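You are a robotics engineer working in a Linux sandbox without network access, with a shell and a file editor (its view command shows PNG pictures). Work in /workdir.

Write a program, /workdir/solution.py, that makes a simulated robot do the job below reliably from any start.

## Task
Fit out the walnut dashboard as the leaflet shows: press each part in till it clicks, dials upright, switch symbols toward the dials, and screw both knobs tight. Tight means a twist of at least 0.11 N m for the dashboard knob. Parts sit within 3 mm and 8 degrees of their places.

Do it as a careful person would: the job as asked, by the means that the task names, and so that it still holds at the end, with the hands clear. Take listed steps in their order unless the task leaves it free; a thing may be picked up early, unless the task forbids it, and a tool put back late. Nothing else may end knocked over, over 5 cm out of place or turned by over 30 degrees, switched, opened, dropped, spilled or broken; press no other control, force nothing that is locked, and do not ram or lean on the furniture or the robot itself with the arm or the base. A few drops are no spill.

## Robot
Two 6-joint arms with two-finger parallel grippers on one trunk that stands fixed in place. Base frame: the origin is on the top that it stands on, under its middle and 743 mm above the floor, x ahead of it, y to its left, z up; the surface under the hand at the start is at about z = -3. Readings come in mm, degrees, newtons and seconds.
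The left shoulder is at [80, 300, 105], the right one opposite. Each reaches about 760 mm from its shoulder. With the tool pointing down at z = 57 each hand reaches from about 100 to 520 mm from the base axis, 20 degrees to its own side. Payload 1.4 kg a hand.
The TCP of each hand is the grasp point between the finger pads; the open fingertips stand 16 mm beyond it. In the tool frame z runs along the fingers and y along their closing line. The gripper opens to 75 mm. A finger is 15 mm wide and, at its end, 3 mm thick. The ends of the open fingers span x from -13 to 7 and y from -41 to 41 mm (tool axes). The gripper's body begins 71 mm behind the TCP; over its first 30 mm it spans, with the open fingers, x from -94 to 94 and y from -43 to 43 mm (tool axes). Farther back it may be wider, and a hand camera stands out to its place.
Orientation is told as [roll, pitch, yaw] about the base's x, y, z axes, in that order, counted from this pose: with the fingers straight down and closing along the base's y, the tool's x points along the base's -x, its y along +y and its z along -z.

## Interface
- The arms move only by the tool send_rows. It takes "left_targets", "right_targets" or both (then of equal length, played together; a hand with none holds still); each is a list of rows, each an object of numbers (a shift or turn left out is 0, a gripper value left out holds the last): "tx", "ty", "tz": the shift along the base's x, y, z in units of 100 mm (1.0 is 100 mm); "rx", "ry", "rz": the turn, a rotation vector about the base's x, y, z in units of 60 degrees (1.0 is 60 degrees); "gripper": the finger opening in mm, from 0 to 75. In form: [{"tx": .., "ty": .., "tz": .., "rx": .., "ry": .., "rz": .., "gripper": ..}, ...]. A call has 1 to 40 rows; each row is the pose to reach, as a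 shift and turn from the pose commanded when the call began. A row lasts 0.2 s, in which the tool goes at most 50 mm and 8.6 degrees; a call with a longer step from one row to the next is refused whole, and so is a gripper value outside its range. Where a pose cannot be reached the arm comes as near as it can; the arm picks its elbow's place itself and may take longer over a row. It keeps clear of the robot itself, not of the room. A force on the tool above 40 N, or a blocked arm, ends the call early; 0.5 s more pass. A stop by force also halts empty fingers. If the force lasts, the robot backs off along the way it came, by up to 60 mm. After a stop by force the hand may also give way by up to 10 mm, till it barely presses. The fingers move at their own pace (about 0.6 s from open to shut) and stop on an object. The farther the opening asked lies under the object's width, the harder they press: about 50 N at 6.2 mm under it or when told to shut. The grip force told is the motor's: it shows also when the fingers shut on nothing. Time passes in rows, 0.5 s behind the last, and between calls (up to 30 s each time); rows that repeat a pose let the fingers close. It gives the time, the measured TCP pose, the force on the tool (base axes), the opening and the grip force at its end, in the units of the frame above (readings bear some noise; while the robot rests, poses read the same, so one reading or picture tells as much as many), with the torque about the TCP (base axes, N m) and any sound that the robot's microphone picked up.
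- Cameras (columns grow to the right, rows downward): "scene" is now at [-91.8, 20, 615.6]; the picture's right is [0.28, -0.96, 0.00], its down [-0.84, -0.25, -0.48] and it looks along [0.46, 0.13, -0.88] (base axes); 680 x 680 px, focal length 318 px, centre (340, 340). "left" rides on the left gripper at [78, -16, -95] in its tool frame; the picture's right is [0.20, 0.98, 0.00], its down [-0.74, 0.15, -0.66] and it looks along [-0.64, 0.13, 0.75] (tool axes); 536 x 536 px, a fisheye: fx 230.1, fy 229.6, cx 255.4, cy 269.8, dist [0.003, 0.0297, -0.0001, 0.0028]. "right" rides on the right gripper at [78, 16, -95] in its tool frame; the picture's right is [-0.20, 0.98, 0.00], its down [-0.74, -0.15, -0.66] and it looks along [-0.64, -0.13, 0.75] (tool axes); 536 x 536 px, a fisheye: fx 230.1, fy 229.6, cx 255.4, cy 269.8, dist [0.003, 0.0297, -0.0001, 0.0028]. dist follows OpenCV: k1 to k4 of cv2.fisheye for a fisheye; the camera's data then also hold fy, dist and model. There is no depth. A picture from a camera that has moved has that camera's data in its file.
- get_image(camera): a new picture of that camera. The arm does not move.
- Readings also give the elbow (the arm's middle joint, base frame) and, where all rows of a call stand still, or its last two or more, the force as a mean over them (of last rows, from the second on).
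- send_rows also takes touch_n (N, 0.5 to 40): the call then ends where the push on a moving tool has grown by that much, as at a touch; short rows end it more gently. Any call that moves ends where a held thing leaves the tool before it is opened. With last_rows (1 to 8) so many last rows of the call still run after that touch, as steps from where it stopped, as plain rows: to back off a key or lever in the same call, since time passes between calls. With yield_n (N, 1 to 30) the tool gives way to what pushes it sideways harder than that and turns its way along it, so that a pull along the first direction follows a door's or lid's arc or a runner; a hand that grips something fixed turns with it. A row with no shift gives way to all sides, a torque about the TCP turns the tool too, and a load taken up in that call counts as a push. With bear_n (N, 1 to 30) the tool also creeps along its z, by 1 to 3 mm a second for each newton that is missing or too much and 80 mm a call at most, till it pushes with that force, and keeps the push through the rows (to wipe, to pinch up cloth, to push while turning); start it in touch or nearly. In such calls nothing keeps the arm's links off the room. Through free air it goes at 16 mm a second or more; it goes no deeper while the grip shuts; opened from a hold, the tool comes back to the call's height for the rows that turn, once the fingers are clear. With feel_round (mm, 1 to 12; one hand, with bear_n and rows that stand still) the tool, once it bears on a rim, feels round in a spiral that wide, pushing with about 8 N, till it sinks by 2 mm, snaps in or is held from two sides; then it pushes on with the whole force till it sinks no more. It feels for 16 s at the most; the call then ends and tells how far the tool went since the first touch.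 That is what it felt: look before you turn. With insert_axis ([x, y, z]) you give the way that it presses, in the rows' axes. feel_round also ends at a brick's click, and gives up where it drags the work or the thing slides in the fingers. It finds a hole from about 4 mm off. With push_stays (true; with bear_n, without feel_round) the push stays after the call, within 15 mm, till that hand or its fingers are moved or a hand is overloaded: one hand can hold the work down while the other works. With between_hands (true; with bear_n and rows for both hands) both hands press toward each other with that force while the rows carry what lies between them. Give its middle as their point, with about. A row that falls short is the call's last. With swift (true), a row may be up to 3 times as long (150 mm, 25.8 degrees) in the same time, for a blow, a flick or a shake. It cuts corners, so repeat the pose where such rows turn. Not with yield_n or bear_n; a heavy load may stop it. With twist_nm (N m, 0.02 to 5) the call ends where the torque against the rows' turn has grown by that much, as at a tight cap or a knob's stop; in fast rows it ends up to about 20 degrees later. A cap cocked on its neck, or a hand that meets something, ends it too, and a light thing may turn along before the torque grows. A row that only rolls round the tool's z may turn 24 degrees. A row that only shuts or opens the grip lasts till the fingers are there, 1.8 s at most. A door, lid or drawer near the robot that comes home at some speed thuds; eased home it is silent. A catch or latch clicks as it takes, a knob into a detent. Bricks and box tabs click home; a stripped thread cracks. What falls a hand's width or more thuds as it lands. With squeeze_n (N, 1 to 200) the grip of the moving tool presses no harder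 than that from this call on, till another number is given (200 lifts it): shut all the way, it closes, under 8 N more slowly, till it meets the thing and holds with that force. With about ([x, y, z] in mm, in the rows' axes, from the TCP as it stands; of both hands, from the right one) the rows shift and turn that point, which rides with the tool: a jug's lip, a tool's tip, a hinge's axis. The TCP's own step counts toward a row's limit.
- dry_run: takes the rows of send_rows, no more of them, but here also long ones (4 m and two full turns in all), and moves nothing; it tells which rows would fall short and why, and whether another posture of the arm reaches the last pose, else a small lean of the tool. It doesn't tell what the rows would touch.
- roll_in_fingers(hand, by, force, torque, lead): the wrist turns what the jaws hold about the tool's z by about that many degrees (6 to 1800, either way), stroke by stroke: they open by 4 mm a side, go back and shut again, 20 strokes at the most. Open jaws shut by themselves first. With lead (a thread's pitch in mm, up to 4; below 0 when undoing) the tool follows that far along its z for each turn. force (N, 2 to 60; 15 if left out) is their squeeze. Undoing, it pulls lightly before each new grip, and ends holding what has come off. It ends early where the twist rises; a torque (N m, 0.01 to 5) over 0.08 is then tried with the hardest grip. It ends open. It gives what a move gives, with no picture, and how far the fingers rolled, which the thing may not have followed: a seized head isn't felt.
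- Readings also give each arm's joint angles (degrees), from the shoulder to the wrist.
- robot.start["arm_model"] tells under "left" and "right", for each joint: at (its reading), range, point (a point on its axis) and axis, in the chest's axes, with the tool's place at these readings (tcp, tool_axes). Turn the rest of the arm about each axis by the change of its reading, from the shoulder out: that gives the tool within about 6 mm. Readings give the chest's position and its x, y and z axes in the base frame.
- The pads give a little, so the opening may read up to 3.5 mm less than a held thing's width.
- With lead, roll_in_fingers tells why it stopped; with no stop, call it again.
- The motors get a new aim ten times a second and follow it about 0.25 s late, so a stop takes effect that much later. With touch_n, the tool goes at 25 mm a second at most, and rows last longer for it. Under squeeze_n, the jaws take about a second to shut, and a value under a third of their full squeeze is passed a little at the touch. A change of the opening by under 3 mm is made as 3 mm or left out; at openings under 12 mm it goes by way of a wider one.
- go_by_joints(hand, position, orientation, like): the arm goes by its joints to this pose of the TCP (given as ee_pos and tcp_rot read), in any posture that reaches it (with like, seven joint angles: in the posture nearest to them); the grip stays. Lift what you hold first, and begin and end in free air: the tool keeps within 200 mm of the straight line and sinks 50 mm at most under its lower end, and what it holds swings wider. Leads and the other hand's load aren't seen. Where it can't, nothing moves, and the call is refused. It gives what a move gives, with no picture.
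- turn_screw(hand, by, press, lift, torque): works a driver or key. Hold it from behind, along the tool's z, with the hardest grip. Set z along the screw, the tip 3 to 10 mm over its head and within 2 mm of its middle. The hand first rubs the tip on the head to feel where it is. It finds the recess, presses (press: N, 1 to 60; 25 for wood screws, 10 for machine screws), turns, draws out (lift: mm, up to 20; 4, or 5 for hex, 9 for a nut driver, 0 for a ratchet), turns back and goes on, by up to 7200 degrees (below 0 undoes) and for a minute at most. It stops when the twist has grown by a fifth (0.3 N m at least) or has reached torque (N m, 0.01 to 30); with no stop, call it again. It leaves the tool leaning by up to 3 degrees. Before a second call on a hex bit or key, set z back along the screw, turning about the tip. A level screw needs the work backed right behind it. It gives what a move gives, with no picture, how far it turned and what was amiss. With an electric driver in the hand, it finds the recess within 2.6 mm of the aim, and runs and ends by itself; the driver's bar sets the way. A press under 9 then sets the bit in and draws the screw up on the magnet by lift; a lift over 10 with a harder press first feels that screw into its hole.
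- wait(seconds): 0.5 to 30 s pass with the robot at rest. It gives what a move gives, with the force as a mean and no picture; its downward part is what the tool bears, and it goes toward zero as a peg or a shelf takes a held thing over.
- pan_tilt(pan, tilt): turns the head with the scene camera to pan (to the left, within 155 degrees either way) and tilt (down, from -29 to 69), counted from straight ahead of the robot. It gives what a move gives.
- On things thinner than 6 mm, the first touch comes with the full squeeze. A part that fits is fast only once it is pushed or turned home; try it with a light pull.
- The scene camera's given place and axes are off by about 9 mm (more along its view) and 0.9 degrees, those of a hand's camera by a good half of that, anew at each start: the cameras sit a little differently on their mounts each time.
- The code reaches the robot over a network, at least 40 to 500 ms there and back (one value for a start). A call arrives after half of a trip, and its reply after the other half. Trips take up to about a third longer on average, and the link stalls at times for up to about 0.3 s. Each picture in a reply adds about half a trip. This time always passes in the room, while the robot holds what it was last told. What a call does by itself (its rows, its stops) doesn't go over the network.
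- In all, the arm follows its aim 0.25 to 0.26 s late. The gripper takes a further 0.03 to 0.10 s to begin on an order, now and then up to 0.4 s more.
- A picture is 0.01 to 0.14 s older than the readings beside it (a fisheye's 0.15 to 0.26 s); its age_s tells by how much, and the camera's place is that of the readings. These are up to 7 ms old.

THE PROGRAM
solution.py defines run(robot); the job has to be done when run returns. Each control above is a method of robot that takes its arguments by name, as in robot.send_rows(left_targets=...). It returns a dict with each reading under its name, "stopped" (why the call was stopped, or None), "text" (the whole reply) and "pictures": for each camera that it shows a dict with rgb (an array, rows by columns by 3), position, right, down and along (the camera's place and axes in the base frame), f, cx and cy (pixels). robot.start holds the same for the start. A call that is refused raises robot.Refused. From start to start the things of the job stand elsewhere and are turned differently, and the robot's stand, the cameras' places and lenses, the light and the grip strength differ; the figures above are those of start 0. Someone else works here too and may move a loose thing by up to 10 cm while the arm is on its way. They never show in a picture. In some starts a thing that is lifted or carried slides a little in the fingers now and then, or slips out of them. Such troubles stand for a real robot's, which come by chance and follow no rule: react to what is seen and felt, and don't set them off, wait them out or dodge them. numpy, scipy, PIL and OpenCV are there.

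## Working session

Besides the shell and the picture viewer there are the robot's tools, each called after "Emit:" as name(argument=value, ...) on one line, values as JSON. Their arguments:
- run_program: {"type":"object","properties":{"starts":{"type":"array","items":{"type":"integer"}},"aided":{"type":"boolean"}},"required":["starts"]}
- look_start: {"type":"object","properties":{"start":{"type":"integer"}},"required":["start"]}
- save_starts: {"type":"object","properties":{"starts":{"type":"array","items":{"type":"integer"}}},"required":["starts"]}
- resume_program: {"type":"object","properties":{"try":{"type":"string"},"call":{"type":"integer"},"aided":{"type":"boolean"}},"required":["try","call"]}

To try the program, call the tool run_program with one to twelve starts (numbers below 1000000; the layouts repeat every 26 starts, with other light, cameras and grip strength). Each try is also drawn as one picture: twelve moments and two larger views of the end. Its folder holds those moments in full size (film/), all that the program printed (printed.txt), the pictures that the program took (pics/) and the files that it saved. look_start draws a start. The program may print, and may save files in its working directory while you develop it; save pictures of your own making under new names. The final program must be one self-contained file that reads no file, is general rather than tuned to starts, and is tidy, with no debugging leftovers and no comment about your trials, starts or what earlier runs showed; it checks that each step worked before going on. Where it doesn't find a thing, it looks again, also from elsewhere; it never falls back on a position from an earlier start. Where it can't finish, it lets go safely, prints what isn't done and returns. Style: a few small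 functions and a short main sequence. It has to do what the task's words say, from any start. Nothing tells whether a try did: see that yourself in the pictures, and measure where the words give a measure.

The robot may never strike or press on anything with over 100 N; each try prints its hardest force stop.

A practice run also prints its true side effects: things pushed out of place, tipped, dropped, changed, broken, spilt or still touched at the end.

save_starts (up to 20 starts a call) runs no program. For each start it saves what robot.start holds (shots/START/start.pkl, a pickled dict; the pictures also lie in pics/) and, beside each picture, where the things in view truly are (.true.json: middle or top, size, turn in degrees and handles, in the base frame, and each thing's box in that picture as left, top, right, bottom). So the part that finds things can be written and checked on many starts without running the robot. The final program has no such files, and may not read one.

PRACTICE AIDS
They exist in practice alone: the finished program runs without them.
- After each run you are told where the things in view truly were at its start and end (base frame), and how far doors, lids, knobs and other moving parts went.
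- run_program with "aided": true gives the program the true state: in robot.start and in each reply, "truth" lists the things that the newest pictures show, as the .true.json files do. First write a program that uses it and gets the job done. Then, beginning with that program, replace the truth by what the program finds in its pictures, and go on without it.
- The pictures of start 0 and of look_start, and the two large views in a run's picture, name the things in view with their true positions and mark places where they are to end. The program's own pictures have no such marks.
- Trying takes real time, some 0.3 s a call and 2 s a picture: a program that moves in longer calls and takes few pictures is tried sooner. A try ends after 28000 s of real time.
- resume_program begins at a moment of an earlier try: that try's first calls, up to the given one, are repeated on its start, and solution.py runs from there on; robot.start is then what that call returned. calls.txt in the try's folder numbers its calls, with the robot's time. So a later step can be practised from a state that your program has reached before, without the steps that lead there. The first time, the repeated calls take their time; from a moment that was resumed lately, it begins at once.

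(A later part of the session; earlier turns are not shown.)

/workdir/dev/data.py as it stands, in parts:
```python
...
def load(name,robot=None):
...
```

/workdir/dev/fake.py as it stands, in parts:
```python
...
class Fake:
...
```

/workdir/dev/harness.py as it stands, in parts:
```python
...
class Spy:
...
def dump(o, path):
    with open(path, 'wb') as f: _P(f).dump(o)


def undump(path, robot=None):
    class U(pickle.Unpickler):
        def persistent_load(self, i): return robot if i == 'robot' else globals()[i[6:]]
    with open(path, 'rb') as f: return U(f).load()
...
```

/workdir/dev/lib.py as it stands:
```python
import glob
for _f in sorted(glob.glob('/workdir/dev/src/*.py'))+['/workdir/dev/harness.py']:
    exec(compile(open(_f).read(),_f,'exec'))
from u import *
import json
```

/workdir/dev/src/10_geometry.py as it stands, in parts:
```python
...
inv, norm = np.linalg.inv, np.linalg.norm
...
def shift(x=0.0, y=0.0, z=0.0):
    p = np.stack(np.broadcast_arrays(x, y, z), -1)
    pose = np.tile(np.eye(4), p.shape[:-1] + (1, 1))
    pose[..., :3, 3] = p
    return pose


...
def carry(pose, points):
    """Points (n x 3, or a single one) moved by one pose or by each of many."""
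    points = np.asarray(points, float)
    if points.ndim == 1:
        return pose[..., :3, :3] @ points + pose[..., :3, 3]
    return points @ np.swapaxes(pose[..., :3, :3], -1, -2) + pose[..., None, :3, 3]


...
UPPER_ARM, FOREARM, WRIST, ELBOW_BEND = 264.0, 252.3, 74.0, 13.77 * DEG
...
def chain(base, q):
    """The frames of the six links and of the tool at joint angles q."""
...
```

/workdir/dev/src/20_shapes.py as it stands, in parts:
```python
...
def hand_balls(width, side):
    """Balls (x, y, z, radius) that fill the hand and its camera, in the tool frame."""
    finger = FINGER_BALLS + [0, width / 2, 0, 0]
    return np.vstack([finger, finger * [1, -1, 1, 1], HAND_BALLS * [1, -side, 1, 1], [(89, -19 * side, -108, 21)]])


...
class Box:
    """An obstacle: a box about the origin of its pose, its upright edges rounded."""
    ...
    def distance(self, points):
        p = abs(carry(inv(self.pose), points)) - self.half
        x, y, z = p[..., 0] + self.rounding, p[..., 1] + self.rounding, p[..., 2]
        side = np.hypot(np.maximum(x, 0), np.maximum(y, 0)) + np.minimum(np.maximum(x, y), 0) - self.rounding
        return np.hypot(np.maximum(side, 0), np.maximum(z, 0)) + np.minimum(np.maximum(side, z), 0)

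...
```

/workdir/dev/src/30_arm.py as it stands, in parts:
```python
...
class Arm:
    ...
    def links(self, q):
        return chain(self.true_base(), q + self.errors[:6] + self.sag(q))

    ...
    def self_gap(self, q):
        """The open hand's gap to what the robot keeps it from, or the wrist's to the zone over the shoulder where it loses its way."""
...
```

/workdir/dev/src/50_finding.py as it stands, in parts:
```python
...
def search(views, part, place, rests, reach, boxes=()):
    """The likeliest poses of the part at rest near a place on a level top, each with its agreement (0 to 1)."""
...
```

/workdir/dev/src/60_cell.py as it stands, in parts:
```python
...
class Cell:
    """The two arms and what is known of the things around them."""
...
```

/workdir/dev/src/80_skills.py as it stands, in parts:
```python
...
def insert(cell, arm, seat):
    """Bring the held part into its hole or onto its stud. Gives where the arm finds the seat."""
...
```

```bash
cd /workdir/dev/src; cat 80_skills.py
```

```text
# ---------------------------------------------------------------- taking and putting down

SQUEEZE = 40.0  # N


def search_table(cell, wanted):
    """Look over the whole table and set the poses of all loose parts anew; look closer till the wanted one is found."""
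    def spot_on_table(rests=slice(None)):
        spot_parts(cell, views, cell.parts, standing_out(views, cell.bench(4) + [0, 0, 10], cell.part_boxes()), rests)

    views, doubtful = survey(cell)
    loose = {part: part.pose for part in cell.parts if not part.done}
    for part in loose:
        part.pose = None
    spot_on_table(slice(1))
    spot_on_table()
    if wanted.pose is None and wanted.carried:
        spot_parts(cell, views, [wanted], carry(cell.panel, grid(range(-224, 225, 32), range(-80, 81, 32), [10])))
    closer = peer(cell, doubtful)
    while wanted.pose is None and (view := next(closer, None)):
        views.append(view)
        spot_on_table()
    trace("survey", [part.name for part in cell.parts if part.pose is None], keep=views)
    for part, pose in loose.items():
        if part.pose is None:
            part.pose = pose


def inspect(cell, part):
    """Look at the part from close by and set its exact pose."""
    views, place = [], cell.ground(part.centre())
    for _ in range(4):
        view = cell.look_at(place + [0, 0, 12], (130, 280), views)
        if view is None:
            continue
        views.append(view)
        score, pose = locate(views[-2:], part, place, part.shape.rests, 28, cell.part_boxes(part))
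        trace("inspect", part, score, pose, views=views)
        standing = pose[2, 2] > 0.9
        if score > 0.38:
            part.pose, clear = facing(views, part.shape, pose) if standing and part.shape in (DIAL, SWITCH) else (pose, 1)
            trace("facing", part, clear, part.pose) if clear != 1 else 0
            place[:2] = part.centre()[:2]
            if clear > 0.5 and (standing and score > 0.55 or len(views) > 1):
                return
        elif len(views) > 1 and score < 0.25:
            break
    part.decoys.append(place)
    part.pose = None
    raise Setback("it is not where it was seen")


def pick(cell, part, move):
    """Close in on the part under the hand's camera, grip it and lift it."""
    arm, grasp, pose = move.arm, move.grasp, part.pose
    views, boxes = [], cell.part_boxes(part)
    cell.travel(arm, arm.joints(backed_off(pose @ grasp)), move.opening)
    for station, reaches in ((backed_off, (8, 6, 4, 3, 2, 2)), (lambda tool: backed_off(tool, 7), (4, 3, 2, 2))):
        arm.approach(station(pose @ grasp), PINCH, (1.5, 3))
        views.append(cell.snap(arm))
        spread = np.array([3, 3, 1, 0, 0, 0.02 * (pose[2, 2] < 0.9)]) / len(views) ** 2
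        pose, share = refine(views, part.shape, pose, spread, boxes=boxes, reaches=reaches)
        trace("before", part, share, pose, views=views, change=pose @ inv(part.pose))
        if share < 0.2 and views[-1].shows(carry(pose, part.shape.facets), boxes).mean() > 0.5:
            arm.line(backed_off(part.pose @ grasp))
            raise Setback("it has moved")
    miss = arm.approach(pose @ grasp, PINCH, (0.8, 1))
    arm.grip(0, squeeze_n=SQUEEZE)
    trace("grip", part, miss, arm.width, move.widths[1] - 2)
    if not move.widths[0] < arm.width < move.widths[1]:
        arm.grip(move.opening)
        arm.line(backed_off(pose @ grasp))
        raise Setback("the fingers missed it")
    slid = carry(inv(arm.tool()) @ pose @ grasp, PINCH) - PINCH
    slid[1] = -carry(inv(grasp), part.shape.middle)[1]
    arm.held, arm.hold, part.carried = part, shift(*slid) @ inv(grasp), True
    arm.line(backed_off(pose @ grasp))


def let_go(arm):
    arm.held.pose, arm.held = arm.tool() @ arm.hold, None
    arm.grip(arm.width + PLAY)
    arm.line(backed_off(arm.aimed()))


def put_down(cell, arm, goal):
    tool = goal @ inv(arm.hold)
    cell.travel(arm, arm.joints(backed_off(tool), 0))
    arm.approach(shift(z=8) @ tool, PINCH, (3, 3))
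    height = arm.lower(shift(z=-5) @ tool, PINCH, 4)
    trace("put", arm.held, height - 5, (arm.tool() - tool)[:3, 3])
    let_go(arm)


def set_aside(cell, arm):
    """Put what the hand holds on the table, however it lies in the fingers."""
    spots = free_spots(cell, arm.held, arm.held.shape.rests, 3000)
    costs = hand_costs(cell, arm, arm.held, shift(z=3) @ spots @ inv(arm.hold), arm.width + PLAY, slack=1) - spots[:, 2, 2]
    if not np.isfinite(costs.min()):
        raise Setback("no place to put it")
    put_down(cell, arm, spots[costs.argmin()])


def shove(cell, part):
    """Push a part out of its corner, with another loose part as a longer finger."""
    arm = min(cell.arms, key=lambda arm: norm(arm.base[:3, 3] - part.centre()))
    loose = [other for other in cell.placed() if not other.done and other is not part and other.shape is not BLOCK]
    if not loose:
        raise Setback("no way to take it")
    pusher = min(loose, key=lambda other: plan_pusher(cell, arm, other)[0])
    inspect(cell, pusher)
    cost, move = plan_pusher(cell, arm, pusher)
    if not np.isfinite(cost):
        raise Setback("nothing to push it with")
    pick(cell, pusher, move)
    options = [plan_shove(cell, arm, part, heading) for heading in grid(range(0, 360, 90), (-8, 0, 8)).sum(1)]
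    cost, tools, goal = min(options, key=lambda option: option[0])
    trace("shove", part, pusher.name, np.array([option[0] for option in options]))
    if not np.isfinite(cost):
        raise Setback("no way to push it")
    cell.travel(arm, arm.joints(backed_off(tools[0])))
    for tool in (backed_off(tools[0]), *tools):
        miss = arm.approach(tool, carry(arm.hold, [0, 0, pusher.shape.bottom]), (2, 2), 3)
        trace("push", part, miss, arm.force, cell.gaps(arm, arm.joints(tool), cell.obstacles(arm, part), arm.width, True), arm.joints(tool) / DEG)
    part.pose = goal
    arm.line(backed_off(tools[-1]))
    put_down(cell, arm, move.goal)


# ---------------------------------------------------------------- fitting

PRESS = 34.0  # N, the hardest push
IN_HAND = np.array([2, 0.7, 2, 0.01, 0.1, 0.01])  # the spread of a held part's pose, in the tool's axes
TIGHT, KNOB_PITCH, KNOB_SEAT = 0.11, 1.0, 4.0  # N m; mm a turn; the height of the nut under a knob


def register(cell, view):
    """Correct a view's place by the name plates that it shows."""
    plates, pixels = named_labels(cell, view, True)
    spread, frame = np.array([1, 1, 1, 0.2 * DEG, 0.2 * DEG, 0.2 * DEG]), shift(*view.tool[:3, 3])

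    def misfit(values):
        view.place(frame @ nudge(values * spread) @ inv(frame))
        return np.r_[np.ravel(view.project(carry(cell.panel, plates)) - pixels) / 0.5, values]

    values = optimize.least_squares(misfit, np.zeros(6), loss="soft_l1").x
    misfit(values)
    trace("register", view.arm.name, len(plates), values)
    return view


def watch(cell, arm):
    """Bring the other hand's camera to where it sees the held part from the side; gives the arms that see it."""
    helper, tool = cell.other(arm), arm.tool()
    target = carry(tool @ arm.hold, [0, 0, arm.held.shape.bottom + 5])
    q, offsets = cell.viewpoints(helper, target, (140, 300), 60 * DEG, 20000)
    far = norm(offsets, axis=1)
    rays = offsets / far[:, None]
    centres, radii = arm.balls(arm.q, arm.width, laden=False)
    along = np.maximum(rays @ (centres - target).T, 0)
    hidden = (norm(centres - target - along[..., None] * rays[:, None], axis=-1) < radii + 0.1 * along).any(1)
    tight = cell.gaps(helper, q, arm.boxes(), OPEN)[:, 0] < 35
    costs = far / 100 + 3 * abs(rays[:, 2] - 0.5) - 2 * abs(rays @ tool[:3, 1]) + 5 * hidden + 9 * tight
    trace("watch", len(q), *([costs.min(), offsets[costs.argmin()], abs(rays @ tool[:3, 1])[costs.argmin()]] if len(q) else []))
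    return [arm, helper] if cell.look_from(helper, q, costs) else [arm]


def measure_hold(cell, arm, watchers):
    """Set the held part's pose in the hand. Gives the arm's error at this place, as a correction of tool poses."""
    views = [register(cell, cell.snap(watcher)) for watcher in watchers]
    part, tool, boxes = arm.held, views[0].tool, cell.part_boxes()
    x, z, angle = grid((0, -3, 3), (0, -3, 3), (0, -8, 8, -16, 16, -24, 24)).T
    guesses = tool @ shift(x, -arm.hold[1, 3], z) @ shift(*PINCH) @ turn(Y, angle * DEG) @ shift(*-PINCH) @ arm.hold
    likely = [0, *np.argsort(-agreement(views, part, guesses, 0, boxes))[:5]]
    poses, shares = map(np.array, zip(*(refine(views, part.shape, guess, IN_HAND, tool, boxes) for guess in guesses[likely])))
    best = np.argmax(agreement(views, part, poses, 0, boxes) + 0.7 * shares - 0.03 * np.sign(likely))
    trace("hold", arm.held, shares[best], poses[best], views=views, change=inv(tool) @ poses[best] @ inv(arm.hold), keep=guesses[0])
    arm.hold = inv(tool) @ poses[best]
    return arm.tool() @ inv(tool)


def is_caught(arm):
    """Whether the held part stays put when the hand pulls lightly to either side."""
    aim, places = arm.aimed(), []
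    for side in (-7, 7, 0):
        arm.line(aim @ shift(y=side))
        places.append(carry(arm.tool(), PINCH))
    trace("caught", arm.held, norm(places[1] - places[0]))
    return norm(places[1] - places[0]) < 7


def insert(cell, arm, seat):
    """Bring the held part into its hole or onto its stud. Gives where the arm finds the seat."""
    shape = arm.held.shape
    mouth, foot = shift(z=entry(shape)) @ seat, [0, 0, shape.bottom]
    cell.travel(arm, arm.joints(backed_off(shift(z=-DIP) @ mouth @ inv(arm.hold)), 0))
    arm.approach(shift(z=2 * HOVER) @ mouth @ inv(arm.hold), carry(arm.hold, foot), (2, 3))
    watchers = watch(cell, arm)
    for attempt, step in enumerate((0, *range(7))):
        # The search goes mostly across the closing line, where the part's place is known least well.
        aside = complex(*arm.tool()[:2, 1]) * complex(0.4 * np.sin(2 * step), 0.7 * (-1) ** step * ((step + 1) // 2))
        for height, within in ((HOVER + 1, (1, 2)), (HOVER - 2, (0.35, 1.5))):
            tool = shift(aside.real, aside.imag) @ measure_hold(cell, arm, watchers) @ mouth @ inv(arm.hold)
            miss = arm.approach(shift(z=height) @ tool, carry(arm.hold, foot), within)
        depth = DIP - arm.lower(shift(z=-DIP) @ tool, carry(arm.hold, foot), 6)
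        trace("peck", arm.held, attempt, miss, -depth, carry(arm.tool() @ arm.hold, foot) - carry(tool @ arm.hold, foot))
        if depth > (0.5 if shape is KNOB else 5) and (shape is not KNOB and not attempt or is_caught(arm)):
            error = measure_hold(cell, arm, watchers)
            x, y, z = (inv(error @ mouth) @ arm.tool() @ arm.hold)[:3, 3]
            trace("dipped", x, y, z)
            if abs(z + depth) < 4 and np.hypot(x, y) < 4.5:
                return error @ seat
        arm.line(shift(z=2 * HOVER) @ tool)
    raise Setback("it does not go in")


def sink(cell, arm):
    """Let the held part down its hole as far as the hand has room, and let go."""
    part, tool = arm.held, arm.tool()
    depths = np.arange(0, (inv(cell.panel) @ tool @ arm.hold)[2, 3] - 3)
    room = np.isfinite(hand_costs(cell, arm, part, shift(z=-depths) @ tool, arm.width + PLAY))
    height = arm.lower(shift(z=1 - room.cumprod().sum()) @ tool, PINCH, 7)
    trace("sink", part, len(depths), room.cumprod().sum(), height)
    part.presses_left = 3
    let_go(arm)


def press(cell, part):
    """Push the part home with the shut fingertips, till it clicks."""
    part.presses_left -= 1
    seat = cell.panel @ shift(*part.place)
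    spin, pitch = grid(range(0, 360, 15), range(-32, 33, 4)).T
    tools = seat @ shift(z=part.shape.top) @ slanted(spin, pitch, 0) @ shift(*-FINGERTIP)
    costs = np.array([hand_costs(cell, arm, part, tools, 0) for arm in cell.arms])
    costs += norm((carry(tools, -TOOL - [0, 0, WRIST]) - seat[:3, 3])[:, :2], axis=1) / 30
    which, best = np.unravel_index(costs.argmin(), costs.shape)
    arm, tool, proud = cell.arms[which], tools[best], (inv(seat) @ part.pose)[2, 3]
    cell.travel(arm, arm.joints(shift(z=proud + 20) @ tool, 0), 0)
    arm.approach(shift(z=proud + 5) @ tool, FINGERTIP, (1, 3))
    clicks = arm.clicks
    for _ in range(int(proud + 120) // 7):
        miss = carry(tool, FINGERTIP) - carry(arm.tool(), FINGERTIP)
        astray = norm(miss[:2]) > 8 or miss[2] > 10 or arm.force[2] > (PRESS if miss[2] > -10 else PRESS / 2)
        if arm.clicks > clicks or astray or not arm.glide(*miss[:2] / 2, -7):
            break
    trace("press", part, arm.name, costs.min(), arm.clicks - clicks, miss, (arm.tool() - arm.aimed())[2, 3], arm.force)
    arm.line(shift(z=proud + 20) @ tool)
    if arm.clicks == clicks:
        raise Setback("it did not click")
    part.pose, part.done = seat, True


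def twist(arm, degrees, down=0.0, **options):
    """Turn the hand clockwise about the upright through its pinch. Gives the torque against that."""
    pivot = shift(*carry(arm.aimed(), PINCH))
    arm.line(shift(z=-down) @ pivot @ turn(Z, -degrees * DEG) @ inv(pivot) @ arm.aimed(), **options)
    return arm.reply[arm.name + "_wrist_torque"][2]


def tighten(arm):
    """Turn on in small steps. True once the knob holds against well over the twist that is asked."""
    torques = [0]
    while min(torques[-2:]) < 3 * TIGHT and len(torques) < 15:
        torques.append(twist(arm, 1.2))
    trace("tighten", np.array(torques) * 10)
    return min(torques[-2:]) >= 3 * TIGHT


def stroke_ends(cell, arm, part, seat, opening):
    """The tool pose at which strokes on a knob can begin, and their length in degrees."""
    pinch, angles = carry(arm.tool(), PINCH), np.arange(-80, 81, 5)
    tools = shift(*seat[:2, 3], pinch[2]) @ turn(Z, -angles * DEG) @ shift(*-pinch) @ arm.tool()
    runs = ndimage.label(np.isfinite(hand_costs(cell, arm, part, tools, opening)) | (abs(angles) <= 20))[0]
    first, last = np.flatnonzero(runs == runs[angles == 0])[[0, -1]]
    return tools[first], angles[last] - angles[first] - 5


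def screw(cell, arm, seat):
    """Run the held knob down its stud in strokes with a light grip, then draw it up with a firm one."""
    part, opening, helper = arm.held, 2 * KNOB.half[0] + PLAY, cell.other(arm)
    cell.travel(helper, helper.rest)
    part.pose, arm.held = cell.panel @ shift(*part.place, KNOB_SEAT), None
    start, stroke = stroke_ends(cell, arm, part, seat, opening)
    turned, seated = 0.0, False
    for _ in range(13 * 360 // stroke):
        arm.grip(opening)
        arm.approach(shift(z=-KNOB_PITCH * min(turned / 360, 8)) @ start, PINCH, (1, 1.5))
        arm.grip(0, squeeze_n=50 if seated else 24)
        if abs(arm.width - 2 * KNOB.half[0]) > 4:
            break
        if seated and tighten(arm):
            part.done = True
            break
        seated = not seated and (twist(arm, stroke, 4, twist_nm=TIGHT) > TIGHT or bool(arm.reply["stopped"]))
        turned += rotvec(start, arm.tool())[2] / DEG
        trace("stroke", turned, stroke, arm.reply[arm.name + "_wrist_torque"][2], arm.width, carry(arm.tool(), PINCH) - seat[:3, 3])
    arm.grip(opening)
    arm.line(backed_off(arm.aimed()))
    if not part.done:
        raise Setback("it did not draw tight")
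```

Emit:
run_program(starts=[14,15], aided=true)

```text
start 14: the program ran to its end; ended at 183 s after 2336 calls; force stops 0; side effects: none; picture: runs/020_start14/film.png
truly, at the start (base frame, mm): oil dial gauge middle [293.0, 457.0, 14.0], turned 28.0 degrees; water dial gauge middle [165.0, 243.0, 14.0], turned 174.0 degrees; fuel dial gauge middle [504.0, 545.0, 14.0], turned -111.0 degrees; amps dial gauge middle [400.0, 562.0, 14.0], turned -120.0 degrees; air vent middle [129.0, 403.0, 14.0], turned -164.0 degrees; air vent middle [475.0, 244.0, 14.0], turned -128.0 degrees; lights switch middle [94.0, 19.0, 3.0], turned -103.0 degrees; wipers switch middle [630.0, -195.0, 3.0], turned -114.0 degrees; fan switch middle [299.0, -362.0, 3.0], turned -129.0 degrees; fog switch middle [441.0, -15.0, 3.0], turned -13.0 degrees; green warning lamp middle [372.0, -327.0, 1.0], turned -12.0 degrees; dashboard knob middle [201.0, -356.0, 5.0], turned 21.0 degrees; dashboard knob middle [326.0, -222.0, 5.0], turned 143.0 degrees; drilled block middle [437.0, -212.0, 5.0], turned -93.0 degrees; dashboard leaflet middle [628.0, 134.0, 124.0], turned -93.0 degrees
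truly, at the end (base frame, mm): oil dial gauge middle [293.0, 457.0, 14.0], turned 28.0 degrees; water dial gauge middle [165.0, 243.0, 14.0], turned 174.0 degrees; fuel dial gauge middle [504.0, 545.0, 14.0], turned -111.0 degrees; amps dial gauge middle [400.0, 562.0, 14.0], turned -120.0 degrees; air vent middle [129.0, 403.0, 14.0], turned -164.0 degrees; air vent middle [475.0, 244.0, 14.0], turned -128.0 degrees; lights switch middle [94.0, 19.0, 3.0], turned -103.0 degrees; wipers switch middle [630.0, -195.0, 3.0], turned -114.0 degrees; fan switch middle [299.0, -362.0, 3.0], turned -129.0 degrees; fog switch middle [441.0, -15.0, 3.0], turned -13.0 degrees; green warning lamp middle [372.0, -327.0, 1.0], turned -12.0 degrees; red warning lamp middle [508.0, -223.0, 1.0], turned 167.0 degrees; dashboard knob middle [326.0, -222.0, 5.0], turned 143.0 degrees; drilled block middle [437.0, -212.0, 5.0], turned -93.0 degrees
2330

start 15: the program ran to its end; ended at 726 s after 2336 calls; force stops 0; side effects: none; picture: runs/020_start15/film.png
truly, at the start (base frame, mm): oil dial gauge middle [317.0, 612.0, 22.0], turned 99.0 degrees; water dial gauge middle [382.0, 523.0, 22.0], turned 112.0 degrees; fuel dial gauge middle [139.0, 605.0, 22.0], turned 160.0 degrees; amps dial gauge middle [153.0, 213.0, 22.0], turned -152.0 degrees; air vent middle [409.0, 616.0, 22.0], turned 175.0 degrees; air vent middle [258.0, 725.0, 22.0], turned -128.0 degrees; lights switch middle [564.0, -52.0, 11.0], turned -64.0 degrees; wipers switch middle [476.0, 227.0, 11.0], turned 173.0 degrees; hazard switch middle [280.0, -96.0, 11.0], turned -101.0 degrees; fan switch middle [120.0, 96.0, 11.0], turned 145.0 degrees; fog switch middle [478.0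, 22.0, 11.0], turned -128.0 degrees; green warning lamp middle [372.0, -176.0, 9.0], turned 158.0 degrees; red warning lamp middle [175.0, -240.0, 9.0], turned 106.0 degrees; blue warning lamp middle [443.0, -21.0, 8.0], turned -60.0 degrees; cigar lighter middle [275.0, -177.0, 12.0], turned 46.0 degrees; dashboard knob middle [391.0, -74.0, 13.0], turned -22.0 degrees
truly, at the end (base frame, mm): oil dial gauge middle [317.0, 612.0, 22.0], turned 99.0 degrees; water dial gauge middle [382.0, 523.0, 22.0], turned 112.0 degrees; fuel dial gauge middle [139.0, 605.0, 22.0], turned 160.0 degrees; amps dial gauge middle [153.0, 213.0, 22.0], turned -152.0 degrees; air vent middle [409.0, 616.0, 22.0], turned 175.0 degrees; air vent middle [258.0, 725.0, 22.0], turned -128.0 degrees; lights switch middle [564.0, -52.0, 11.0], turned -64.0 degrees; wipers switch middle [476.0, 227.0, 11.0], turned 173.0 degrees; hazard switch middle [280.0, -96.0, 11.0], turned -101.0 degrees; fan switch middle [120.0, 96.0, 11.0], turned 145.0 degrees; fog switch middle [478.0, 22.0, 11.0], turned -128.0 degrees; green warning lamp middle [372.0, -176.0, 9.0], turned 158.0 degrees; red warning lamp middle [175.0, -240.0, 9.0], turned 106.0 degrees; blue warning lamp middle [443.0, -21.0, 8.0], turned -60.0 degrees; cigar lighter middle [275.0, -177.0, 12.0], turned 46.0 degrees; dashboard knob middle [391.0, -74.0, 13.0], turned -22.0 degrees
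2330
```

```bash
cd /workdir/dev; cat data.py | head -80; cat t42.py; cat harness.py; python - <<'E'
import sys; sys.path.insert(0,'.')
from data import *
import collections,re
for r in ('020_start14','020_start15'):
    d=undump('/workdir/runs/%s/dry.pkl'%r)
    c=collections.Counter(re.sub(r'[-\d.]+(, )?','',t)[:260] for _,_,_,t in d)
    for k,v in c.most_common(12): print(v,k)
    print(d[0][3]); print(d[5][3])
E
```

```text
from lib import *
def load(name,robot=None):
    cell,V,log,start=undump(f'/workdir/runs/{name}/state.pkl',robot)
    for a in cell.arms: a.held=None
    if name.startswith('007'):
        adjust(cell)
        for a in cell.arms:
            cell.sightings[a]=[]
            for v in V[a.name]: v.place(); sight_labels(cell,v,True)
        adjust(cell); cell.leaflet = cell.panel @ shift(0, 203, -PANEL_HEIGHT)
        for v in V['survey']: v.screens=v.screens[:-3]+cell.screens()
    for k in V:
        for v in V[k]: v.place()
    spots=cell.bench(30).reshape(-1,3)
    for arm in cell.arms: arm.grey=np.median(np.vstack([sample(v.rgb,v.project(spots[v.shows(spots)])) for v in V['survey'] if v.arm is arm]),0).astype(np.float32)
    T={}
    for l in log:
        for t in l[3].get('truth') or []: T[(t['name'],*t['centre'])]=t
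    return cell,V,list(T.values())
NAMES={'oil':(DIAL,'yellow'),'water':(DIAL,'blue'),'fuel':(DIAL,'green'),'amps':(DIAL,'red'),'air':(VENT,'black'),'lights':(SWITCH,'white'),'wipers':(SWITCH,'blue'),'hazard':(SWITCH,'red'),'fan':(SWITCH,'green'),'fog':(SWITCH,'yellow'),'green':(LAMP,'green'),'red':(LAMP,'red'),'blue':(LAMP,'blue'),'cigar':(LIGHTER,'chrome'),'drilled':(BLOCK,'wooden')}
def kind(t): return (KNOB,'black') if 'knob' in t['name'] else NAMES.get(t['name'].split()[0])
def draw(v,shape,pose,size=240,h=None,g=.75):
    c=v.project(carry(pose,shape.middle)); h=h or int(1.25*norm(shape.half)*235/norm(v.camera[:3,3]-carry(pose,shape.middle)))+4
    m=cv2.resize(cv2.getRectSubPix(v.rgb,(2*h,2*h),tuple(map(float,c))),(size,size),interpolation=cv2.INTER_CUBIC); m=(255*(m/255)**g).astype(np.uint8)
    e=shape.aspect(carry(inv(pose),v.camera[:3,3]))[0]; P=carry(pose,shape.edges[e])
    for p,ok in zip(v.project(P),v.shows(P)): cv2.circle(m,(((p-c)*size/2/h+size/2-.5)*8).astype(int).tolist(),7,(255,0,255) if ok else (0,255,255),-1,cv2.LINE_AA,3)
    return m
def cell_of(run,n=0):
    F=sorted(glob.glob(f'/workdir/runs/{run}/c[0-9]*.pkl')); f=[x for x in F if int(x[-8:-4])<=n] or F[:1]
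    return undump(f[-1]) if f else undump(f'/workdir/runs/{run}/state.pkl')[0]
def records(run,lo=0,hi=1e9,tags=None):
    cell=cell_of(run,9999); A={a.name:a for a in cell.arms}
    for f in sorted(glob.glob(f'/workdir/runs/{run}/tr/*.pkl')):
        n,tag=os.path.basename(f)[:-4].split('_')
        if not lo<=int(n)<=hi or (tags and tag not in tags): continue
        n,tag,shape,colour,pose,VV,keep,truth=undump(f); V=[]
        for d in VV: v=View.__new__(View); v.__dict__.update(d); v.arm=A[d['arm']]; V.append(v)
        yield types.SimpleNamespace(run=run,n=n,tag=tag,shape=shape,colour=colour,pose=pose,views=V,keep=keep,truth=truth)
def surveyed(n):
    """a fresh cell with the surveyed state of an old run"""
    from fake import Fake
    old,V=undump(glob.glob(f'/workdir/dev/S_0*_start{n}.pkl')[0])
    cell=Cell(Spy(Fake(n))); cell.panel,cell.leaflet=old.panel,old.leaflet
    for a,b in zip(cell.arms,old.arms): a.errors=b.errors; a.grey=b.grey
    cell.parts=[Part(*j) for j in JOBS]+[Part(BLOCK,'wooden')]
    for p,o in zip(cell.parts,old.parts): p.pose=o.pose
    return cell,V
def boxes_on(v,boxes,c,h,size):
    px=v.project(c); m=cv2.resize(cv2.getRectSubPix(v.rgb,(2*h,2*h),tuple(map(float,px))),(size,size),interpolation=cv2.INTER_CUBIC); m=(255*(m/255)**.7).astype(np.uint8)
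    for b in boxes:
        C=grid(*[(-1,1)]*3)
        for i,j in itertools.combinations(range(8),2):
            if abs(C[i]-C[j]).sum()==2: cv2.polylines(m,[(((v.project(carry(b.pose,np.linspace(C[i],C[j],30)*b.half))-px)*size/2/h+size/2)*8).astype(np.int32)],False,(255,0,255),1,cv2.LINE_AA,3)
    return m
from data import *
cell=cell_of('014_start14'); K=np.load('keep.npz'); B=K['B']; import collections
D=collections.defaultdict(list)
for s,*q in B:
    arm=cell.arms[0 if s else 1]; q=np.array(q); links,hand=chain(arm.base,q),hand_balls(75,arm.side); r=np.minimum(hand[:,3],15); upper = Box(shift(z=UPPER_ARM / 2), (42, 42, UPPER_ARM / 2 + 45), 30)
    C=carry(inv(links[1])@links[6],hand[:,:3])
    g=np.array([upper.distance(C)-r,Box(arm.base @ shift(z=-92), (40, 110, 50), 15).distance(carry(links[6],hand[:,:3]))-r]); k,j=np.unravel_index(g.argmin(),g.shape)
    D[('up','foot')[k],int(hand[j,0]),int(abs(hand[j,1])),int(hand[j,2])].append(g.min())
for k,v in sorted(D.items()): print(k,len(v),np.percentile(v,[0,10,50,90,100]).round(1))
# ---- dev harness
import pickle, time, sys, types, os


class Spy:
    def __init__(self, robot):
        self._r = robot; self.start = robot.start; self.Refused = robot.Refused; self.n = 0; self.log = []; self.truth = robot.start.get('truth'); self.pics = 0; SPY[:] = [self]

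    def __getattr__(self, name):
        f = getattr(self._r, name)
        def g(**k):
            self.n += 1
            r = f(**k)
            if r.get('truth'): self.truth = r['truth']
            extra = [l for l in r.get('text', '').splitlines() if name != 'get_image' and not l.startswith(('left_', 'right_', 'chest', 'head', 't:', 'truth', 'stops so far')) and 'allow a turn' not in l]
            if extra or r.get('stopped'): trace('!', name, r.get('stopped'), *[e[:260] for e in extra])
            self.pics += name == 'get_image'
            self.log.append((self.n, name, k, {a: b for a, b in r.items() if a != 'pictures'}))
            return r
        return g


class _P(pickle.Pickler):
    def persistent_id(self, o):
        if isinstance(o, Spy): return 'robot'
        if isinstance(o, Shape): return 'class:' + o.name.upper()
        if isinstance(o, type) and globals().get(o.__name__) is o and o.__module__ == Spy.__module__: return 'class:' + o.__name__


def dump(o, path):
    with open(path, 'wb') as f: _P(f).dump(o)


def undump(path, robot=None):
    class U(pickle.Unpickler):
        def persistent_load(self, i): return robot if i == 'robot' else globals()[i[6:]]
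    with open(path, 'rb') as f: return U(f).load()
np.set_printoptions(suppress=True, precision=2, linewidth=200)

CELL = []; SPY = []


lean = lambda T: int(np.degrees(np.arctan2(-T[2, 0], -T[2, 2])))


def trace(tag, *a, views=None, change=None, keep=None, cell=None):
    if cell: CELL[:] = [cell]; dump(cell, f'c{SPY[0].n:04d}.pkl')
    out = []; part = None; pose = None
    for x in a:
        if isinstance(x, Part): part = x; out.append(x.name)
        elif np.shape(x) == (4, 4):
            c = carry(x, part.shape.middle); pose = x
            out.append(f'{c.round(1)} tilt {np.degrees(np.arccos(np.clip(x[2, 2], -1, 1))):.0f}')
        elif isinstance(x, (float, np.floating)): out.append(f'{x:.2f}')
        elif isinstance(x, np.ndarray): out.append(str(x.round(1)))
        else: out.append(str(x))
    if change is not None:
        p = PINCH if tag == 'hold' else c
        out.append(f'moved {(carry(change, p) - p).round(1)} {(rotvec(change, np.eye(4)) / DEG).round(1)}')
    n = SPY[0].n if SPY else 0
    if views or keep is not None:
        os.makedirs('tr', exist_ok=True)
        small = lambda V: [dict(rgb=v.rgb, field=v.field, arm=v.arm.name, q=v.q, tool=v.tool, camera=v.camera, screens=v.screens) for v in V]
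        dump((n, tag, part and part.shape, part and part.colour, pose, small(views or keep), keep if views else None, SPY[0].truth if SPY else None), f'tr/{n:04d}_{tag}.pkl')
    with open('trace.txt', 'a') as f: print(n, tag, ' '.join(' '.join(out).split()).replace('[ ', '['), file=f)


def revive(path, robot):
    cell = undump(path, robot); cell.robot = robot
    for a in cell.arms: a.robot = robot; a.note(robot.start)
    return cell


def look_away(robot):
    robot.pan_tilt(pan=150, tilt=-25); robot.get_image(camera='scene')
983 right hand would fall short: row  (row : the arm would meet the robot's body; short by  mm and  degrees; no clear posture reaches the last pose from here; it does with the tool turned by [] degrees about the base axes)
433 right hand would fall short: row  (row : the arm would meet the robot's body; short by  mm and  degrees; no clear posture reaches the last pose from here)
251 every row is in reach
243 left hand would fall short: row  (row : the arm would meet the robot's body; short by  mm and  degrees; no clear posture reaches the last pose from here; it does with the tool turned by [] degrees about the base axes)
129 left hand would fall short: row  (row : the arm would meet the robot's body; short by  mm and  degrees; no clear posture reaches the last pose from here)
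85 right hand would fall short: row  (row : joint  at its end ( is at the shoulder); short by  mm and  degrees; no clear posture reaches the last pose from here; it does with the tool turned by [] degrees about the base axes)
51 left hand would fall short: row  (row : the arm would meet the other arm; short by  mm and  degrees; no clear posture reaches the last pose from here; it does with the tool turned by [] degrees about the base axes)
42 right hand would fall short: row  (row : joint  at its end ( is at the shoulder); short by  mm and  degrees; no clear posture reaches the last pose from here)
28 left hand would fall short: row  (row : the arm would meet the other arm; short by  mm and  degrees; no clear posture reaches the last pose from here)
23 left hand would fall short: row  (row : joint  at its end ( is at the shoulder); short by  mm and  degrees; no clear posture reaches the last pose from here; it does with the tool turned by [] degrees about the base axes)
15 right hand would fall short: row  (row : the arm would meet the other arm; short by  mm and  degrees; no clear posture reaches the last pose from here; it does with the tool turned by [] degrees about the base axes)
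11 left hand would fall short: row  (row : joint  at its end ( is at the shoulder); short by  mm and  degrees; another posture of the arm reaches the last pose)
right hand would fall short: row 34, 35, 36, 37, 38, 39, 40 (row 34: the arm would meet the robot's body; short by 5.0 mm and 1.0 degrees; no clear posture reaches the last pose from here)
right hand would fall short: row 30, 31, 32, 33, 34, 35, 36, 37, 38, 39, 40 (row 30: the arm would meet the robot's body; short by 3.0 mm and 1.0 degrees; no clear posture reaches the last pose from here; it does with the tool turned by [8.0, 10.0, 7.0] degrees about the base axes)
979 right hand would fall short: row  (row : the arm would meet the robot's body; short by  mm and  degrees; no clear posture reaches the last pose from here; it does with the tool turned by [] degrees about the base axes)
453 right hand would fall short: row  (row : the arm would meet the robot's body; short by  mm and  degrees; no clear posture reaches the last pose from here)
256 every row is in reach
253 left hand would fall short: row  (row : the arm would meet the robot's body; short by  mm and  degrees; no clear posture reaches the last pose from here; it does with the tool turned by [] degrees about the base axes)
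118 left hand would fall short: row  (row : the arm would meet the robot's body; short by  mm and  degrees; no clear posture reaches the last pose from here)
79 right hand would fall short: row  (row : joint  at its end ( is at the shoulder); short by  mm and  degrees; no clear posture reaches the last pose from here; it does with the tool turned by [] degrees about the base axes)
52 left hand would fall short: row  (row : the arm would meet the other arm; short by  mm and  degrees; no clear posture reaches the last pose from here; it does with the tool turned by [] degrees about the base axes)
41 right hand would fall short: row  (row : joint  at its end ( is at the shoulder); short by  mm and  degrees; no clear posture reaches the last pose from here)
24 left hand would fall short: row  (row : joint  at its end ( is at the shoulder); short by  mm and  degrees; no clear posture reaches the last pose from here; it does with the tool turned by [] degrees about the base axes)
23 left hand would fall short: row  (row : the arm would meet the other arm; short by  mm and  degrees; no clear posture reaches the last pose from here)
16 right hand would fall short: row  (row : the arm would meet the other arm; short by  mm and  degrees; no clear posture reaches the last pose from here; it does with the tool turned by [] degrees about the base axes)
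10 left hand would fall short: row  (row : joint  at its end ( is at the shoulder); short by  mm and  degrees; another posture of the arm reaches the last pose)
right hand would fall short: row 23, 24, 25, 26, 27, 28, 29, 30, 31, 32, 33, 34, 35, 36, 37, 38, 39, 40 (row 23: the arm would meet the robot's body; short by 4.0 mm and 1.0 degrees; no clear posture reaches the last pose from here)
right hand would fall short: row 34, 35, 36, 37, 38, 39, 40 (row 34: the arm would meet the robot's body; short by 4.0 mm and 1.0 degrees; no clear posture reaches the last pose from here; it does with the tool turned by [-3.0, 14.0, 3.0] degrees about the base axes)
```

```bash
cd /workdir/dev; cat > t46.py <<'E'
from data import *
import re, collections
out=[]
for r in ('020_start14','020_start15'):
    from fake import Fake
    cell=Cell(Spy(Fake(int(r[9:])))); A={a.name:a for a in cell.arms}
    print(A['right'].base[:3,3])
    d=undump('/workdir/runs/%s/dry.pkl'%r); c=collections.Counter()
    for name,kind,Q,t in d:
        arm=A[name]
        m=re.search(r'\(row (\d+): ([^;]*); short by ([\d.]+) mm and ([\d.]+) deg',t)
        if not m: c[name,kind,'free']+=1; out.append((r,name,kind,'free',Q[-1],Q[-1]-Q[-2],arm.base)); continue
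        k=int(m[1])-1; why=m[2]; s=float(m[3])
        why='body' if 'body' in why else 'other' if 'other' in why else 'joint'
        if k<=6: c[name,kind,'early',why]+=1; out.append((r,name,kind,'early'+why,Q[k],Q[-1]-Q[-2],arm.base)); continue
        P=chain(arm.base,Q)[-1][:,:3,3]; dist=norm(P-P[k],axis=1)[5:k+1][::-1]
        back=np.interp(s,dist,np.arange(len(dist)))
        q=Q[k]-back*(Q[-1]-Q[-2]); c[name,kind,why]+=1
        out.append((r,name,kind,why,q,Q[-1]-Q[-2],arm.base))
    for k in sorted(c): print(k,c[k])
    Arm.sag=lambda s,q:0*q
    for kind in range(3):
      for nm in A:
        for why in ('body','other'):
            g=[A[n].self_gap(q) for rr,n,k,w,q,_,_ in out if rr==r and k==kind and w==why and n==nm]
            if g: print(nm,kind,why,len(g),np.percentile(g,[0,5,25,50,75,95,100]).round(1))
pickle.dump(out,open('keep2.pkl','wb'))
E
python t46.py 2>&1 | tail -70
```

```text
('left', 0, 'free') 7
('left', 1, 'body') 118
('left', 1, 'early', 'body') 8
('left', 1, 'early', 'joint') 13
('left', 1, 'free') 11
('left', 2, 'body') 61
('left', 2, 'early', 'body') 8
('left', 2, 'early', 'joint') 20
('left', 2, 'early', 'other') 4
('left', 2, 'free') 127
('left', 2, 'other') 80
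('right', 0, 'body') 955
('right', 0, 'early', 'body') 37
('right', 0, 'early', 'joint') 70
('right', 0, 'free') 38
('right', 1, 'body') 366
('right', 1, 'early', 'body') 49
('right', 1, 'early', 'joint') 58
('right', 1, 'free') 27
('right', 2, 'body') 13
('right', 2, 'early', 'body') 1
('right', 2, 'early', 'joint') 6
('right', 2, 'early', 'other') 1
('right', 2, 'free') 41
('right', 2, 'other') 18
left 0 body 173 [-13.4 -11.1  -5.7  -2.6   0.9   4.8   8.2]
right 0 body 955 [-13.5 -10.5  -5.4  -2.6   0.5   4.5  10.1]
left 1 body 118 [-13.3  -9.3  -5.2  -2.4  -0.2   3.5   7.8]
right 1 body 366 [-13.3 -10.7  -6.   -3.    0.4   4.7  10.4]
left 2 body 61 [-12.6 -10.6  -5.7  -1.7   1.    4.5   7.9]
left 2 other 80 [-13.3 -12.3 -10.8  -9.   -6.4   0.3   2.6]
right 2 body 13 [-6.6 -6.5 -3.8  0.8  2.1  4.9  5. ]
right 2 other 18 [-12.  -11.2 -10.   -8.7  -4.9  -1.8  -0. ]
[  60. -300.  105.]
('left', 0, 'body') 172
('left', 0, 'early', 'body') 8
('left', 0, 'early', 'joint') 9
('left', 0, 'free') 11
('left', 1, 'body') 115
('left', 1, 'early', 'body') 14
('left', 1, 'early', 'joint') 11
('left', 1, 'free') 9
('left', 1, 'joint') 1
('left', 2, 'body') 58
('left', 2, 'early', 'body') 4
('left', 2, 'early', 'joint') 24
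('left', 2, 'early', 'other') 3
('left', 2, 'free') 136
('left', 2, 'other') 75
('right', 0, 'body') 963
('right', 0, 'early', 'body') 35
('right', 0, 'early', 'joint') 60
('right', 0, 'free') 41
('right', 0, 'joint') 1
('right', 1, 'body') 376
('right', 1, 'early', 'body') 44
('right', 1, 'early', 'joint') 57
('right', 1, 'free') 23
('right', 2, 'body') 17
('right', 2, 'early', 'joint') 6
('right', 2, 'free') 36
('right', 2, 'other') 21
left 0 body 172 [-13.  -10.4  -5.4  -2.2   1.6   5.4   7.9]
right 0 body 963 [-13.2 -10.6  -5.8  -3.    0.5   4.2   9.9]
left 1 body 115 [-12.8 -10.6  -5.1  -1.8   0.7   3.6   6.7]
right 1 body 376 [-13.2 -10.2  -5.4  -2.5   0.5   4.7  16.5]
left 2 body 58 [-13.1 -11.1  -4.6  -2.2  -0.2   4.1   8. ]
left 2 other 75 [-14.  -12.5 -11.3  -9.9  -7.2  -0.4   0.8]
right 2 body 17 [-11.9 -10.2  -7.4  -3.    1.    3.1   5. ]
right 2 other 21 [-21.4 -12.5 -11.9 -10.   -8.   -5.7  -1.4]
```

```bash
cd /workdir/dev; cat > t47.py <<'E'
from data import *
import collections
from fake import Fake
out=pickle.load(open('keep2.pkl','rb'))
D=collections.defaultdict(list)
for r,name,kind,why,q,dq,base in out:
    if why not in('body','other'): continue
    side=np.sign(base[1,3]); links,hand=chain(base,q),hand_balls(75,side); rr=np.minimum(hand[:,3],15); upper = Box(shift(z=UPPER_ARM / 2), (42, 42, UPPER_ARM / 2 + 45), 30)
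    opp=shift(y=-2*base[1,3])@base
    C=carry(inv(links[1])@links[6],hand[:,:3]); W=carry(links[6],hand[:,:3])
    g=np.array([upper.distance(C)-rr,Box(base @ shift(z=-92), (40, 110, 50), 15).distance(W)-rr,Box(opp @ shift(z=-92), (40, 110, 50), 15).distance(W)-rr,Box(opp, (68, 68, 75), 50).distance(W)-rr]); k,j=np.unravel_index(g.argmin(),g.shape)
    D[('up','foot','ofoot','oarm')[k],why,int(hand[j,0]),int(abs(hand[j,1])),int(hand[j,2])].append(g.min())
for k,v in sorted(D.items()): print(k,len(v),np.percentile(v,[0,10,50,90,100]).round(1))
E
python t47.py 2>&1 | tail -70; python -c "import torch" ; python -c "import jax"; python -c "import matplotlib; print('mpl')"
```

```text
('foot', 'body', -4, 48, -57) 65 [-8.1 -6.6 -1.5  3.6  7.8]
('foot', 'body', -2, 39, 14) 53 [-9.2 -4.6 -2.3  5.5  6.4]
('foot', 'body', -2, 46, -38) 71 [-7.2 -6.3 -2.5  1.5  5.3]
('foot', 'body', 1, 43, -20) 87 [-13.5  -7.6  -2.5   2.3   4.5]
('foot', 'body', 3, 41, -5) 37 [-8.3 -7.2 -3.4  1.   4.4]
('foot', 'body', 4, 39, 14) 150 [-12.1  -7.   -2.2   3.9   9.4]
('foot', 'body', 4, 40, 6) 22 [-9.6 -8.1  0.2  3.6  3.8]
('foot', 'body', 45, 10, -119) 1 [2.1 2.1 2.1 2.1 2.1]
('foot', 'body', 89, 19, -108) 30 [-10.4  -8.5  -4.5   1.9   4.5]
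('oarm', 'body', -84, 0, -77) 5 [-7.1 -6.1 -4.6  0.8  2.5]
('oarm', 'body', -82, 44, -59) 8 [-10.2 -10.2  -7.6  -6.1  -5.7]
('oarm', 'body', -82, 55, -59) 23 [-11.  -10.2  -4.3   1.4   6.3]
('oarm', 'body', -64, 48, -54) 1 [-13.1 -13.1 -13.1 -13.1 -13.1]
('oarm', 'body', -46, 45, -39) 2 [0.  0.3 1.5 2.6 2.9]
('oarm', 'body', -34, 48, -57) 2 [-7.1 -5.7  0.   5.7  7.1]
('oarm', 'body', -28, 43, -22) 1 [-8.5 -8.5 -8.5 -8.5 -8.5]
('oarm', 'body', -15, 41, -7) 1 [0.9 0.9 0.9 0.9 0.9]
('oarm', 'body', -8, 40, 5) 2 [-8.5 -7.4 -3.   1.5  2.6]
('oarm', 'body', -4, 48, -57) 2 [0.6 1.3 4.3 7.2 8. ]
('oarm', 'body', -2, 39, 14) 18 [-10.7  -9.2  -2.9   3.    4.5]
('oarm', 'body', -2, 46, -38) 1 [-6.1 -6.1 -6.1 -6.1 -6.1]
('oarm', 'body', 3, 41, -5) 4 [-12.6 -12.1  -7.2  -1.5  -0.6]
('oarm', 'body', 4, 39, 14) 6 [-11.9  -9.   -4.3  -2.9  -2.8]
('oarm', 'body', 4, 40, 6) 3 [-12.4 -12.3 -11.9  -1.8   0.7]
('oarm', 'other', -84, 31, -77) 1 [-9. -9. -9. -9. -9.]
('oarm', 'other', -82, 44, -59) 3 [-13.3 -13.  -12.   -5.6  -4. ]
('oarm', 'other', -82, 55, -59) 2 [-6.2 -6.1 -6.  -5.8 -5.7]
('oarm', 'other', -34, 48, -57) 2 [-12.3 -11.8  -9.8  -7.7  -7.2]
('oarm', 'other', -28, 43, -22) 1 [-10. -10. -10. -10. -10.]
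('oarm', 'other', -4, 48, -57) 70 [-21.4 -10.8  -8.2  -2.    2.6]
('oarm', 'other', -2, 39, 14) 18 [-12.3 -11.7 -10.7  -9.7  -9.2]
('oarm', 'other', -2, 46, -38) 32 [-14.  -12.2 -10.4  -8.1  -3.2]
('oarm', 'other', 1, 43, -20) 15 [-13.7 -13.  -10.7  -4.1  -0.4]
('oarm', 'other', 3, 41, -5) 15 [-12.4 -12.4 -11.6  -1.3   0.1]
('oarm', 'other', 4, 39, 14) 25 [-12.6 -11.9  -6.8  -2.    0.2]
('oarm', 'other', 4, 40, 6) 3 [-11.8 -11.2  -8.9  -6.5  -6. ]
('oarm', 'other', 45, 10, -119) 2 [-7.4 -7.4 -7.2 -7.1 -7. ]
('oarm', 'other', 89, 19, -108) 5 [-7.  -6.3 -0.5  1.1  1.8]
('ofoot', 'body', -34, 48, -57) 3 [-3.3 -3.2 -2.6 -1.7 -1.5]
('ofoot', 'body', -28, 43, -22) 4 [-4.  -3.3 -1.5  0.3  1.1]
('ofoot', 'body', -15, 41, -7) 3 [-1.9 -1.7 -1.1  0.5  1. ]
('ofoot', 'body', -8, 40, 5) 2 [-0.8 -0.6  0.1  0.8  1. ]
('ofoot', 'body', -4, 48, -57) 6 [-0.4  0.7  2.9  6.8  7.9]
('ofoot', 'body', -2, 39, 14) 6 [-1.4 -1.2  3.5  5.   5. ]
('ofoot', 'body', -2, 46, -38) 9 [-6.4 -3.4 -0.5  2.   2.4]
('ofoot', 'body', 1, 43, -20) 3 [-5.5 -4.7 -1.4  1.9  2.7]
('ofoot', 'body', 3, 41, -5) 6 [-1.7 -0.9  0.5  1.9  2.9]
('ofoot', 'body', 4, 39, 14) 18 [-3.8 -3.2 -2.3  3.2  5. ]
('ofoot', 'body', 4, 40, 6) 3 [2.1 2.2 2.7 3.6 3.9]
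('ofoot', 'body', 89, 19, -108) 7 [-9.9 -9.8 -6.5 -2.8  0.8]
('up', 'body', -84, 31, -77) 4 [-6.2 -5.8 -4.4 -1.8 -0.8]
('up', 'body', -82, 55, -59) 60 [-9.4 -5.3  2.9  5.   6.9]
('up', 'body', -64, 48, -54) 9 [-6.3 -4.2  0.9  3.8  3.8]
('up', 'body', -46, 45, -39) 42 [-2.5 -0.8  2.6  5.5  6.4]
('up', 'body', -44, 31, -77) 3 [-4.7 -3.8  0.1  4.3  5.4]
('up', 'body', -34, 48, -57) 20 [-7.1 -6.4 -2.3  5.2 10.4]
('up', 'body', -28, 43, -22) 82 [-5.9 -4.4  0.1  4.4  6.1]
('up', 'body', -15, 41, -7) 79 [-6.4 -5.1 -2.4  1.2  3.5]
('up', 'body', -8, 40, 5) 42 [-8.3 -7.4 -5.8 -2.4 -1.5]
('up', 'body', -4, 31, -77) 41 [-11.6  -4.    0.1   4.9  10.1]
('up', 'body', -4, 48, -57) 241 [-11.5  -4.7   0.8   4.4  12.4]
('up', 'body', -2, 39, 14) 5 [-6.3 -6.3 -6.  -4.7 -4.7]
('up', 'body', -2, 46, -38) 240 [-11.5  -7.1  -0.7   3.3   9.9]
('up', 'body', 1, 43, -20) 273 [-11.3  -6.7  -2.5   1.8   7. ]
('up', 'body', 3, 41, -5) 197 [-11.1  -7.1  -4.7  -1.    4. ]
('up', 'body', 4, 39, 14) 134 [-10.   -7.4  -5.1  -2.    0.9]
('up', 'body', 4, 40, 6) 122 [-10.8  -7.8  -5.8  -3.5   1.4]
('up', 'body', 10, 5, -122) 1 [-6.3 -6.3 -6.3 -6.3 -6.3]
('up', 'body', 45, 10, -119) 1 [-7.6 -7.6 -7.6 -7.6 -7.6]
('up', 'body', 89, 19, -108) 813 [-13.4 -11.8  -4.4   2.7  16.5]Traceback (most recent call last):
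  File "<string>", line 1, in <module>
    import torch
ModuleNotFoundError: No module named 'torch'
Traceback (most recent call last):
  File "<string>", line 1, in <module>
    import jax
ModuleNotFoundError: No module named 'jax'
Traceback (most recent call last):
  File "<string>", line 1, in <module>
    import matplotlib; print('mpl')
    ^^^^^^^^^^^^^^^^^
ModuleNotFoundError: No module named 'matplotlib'
```

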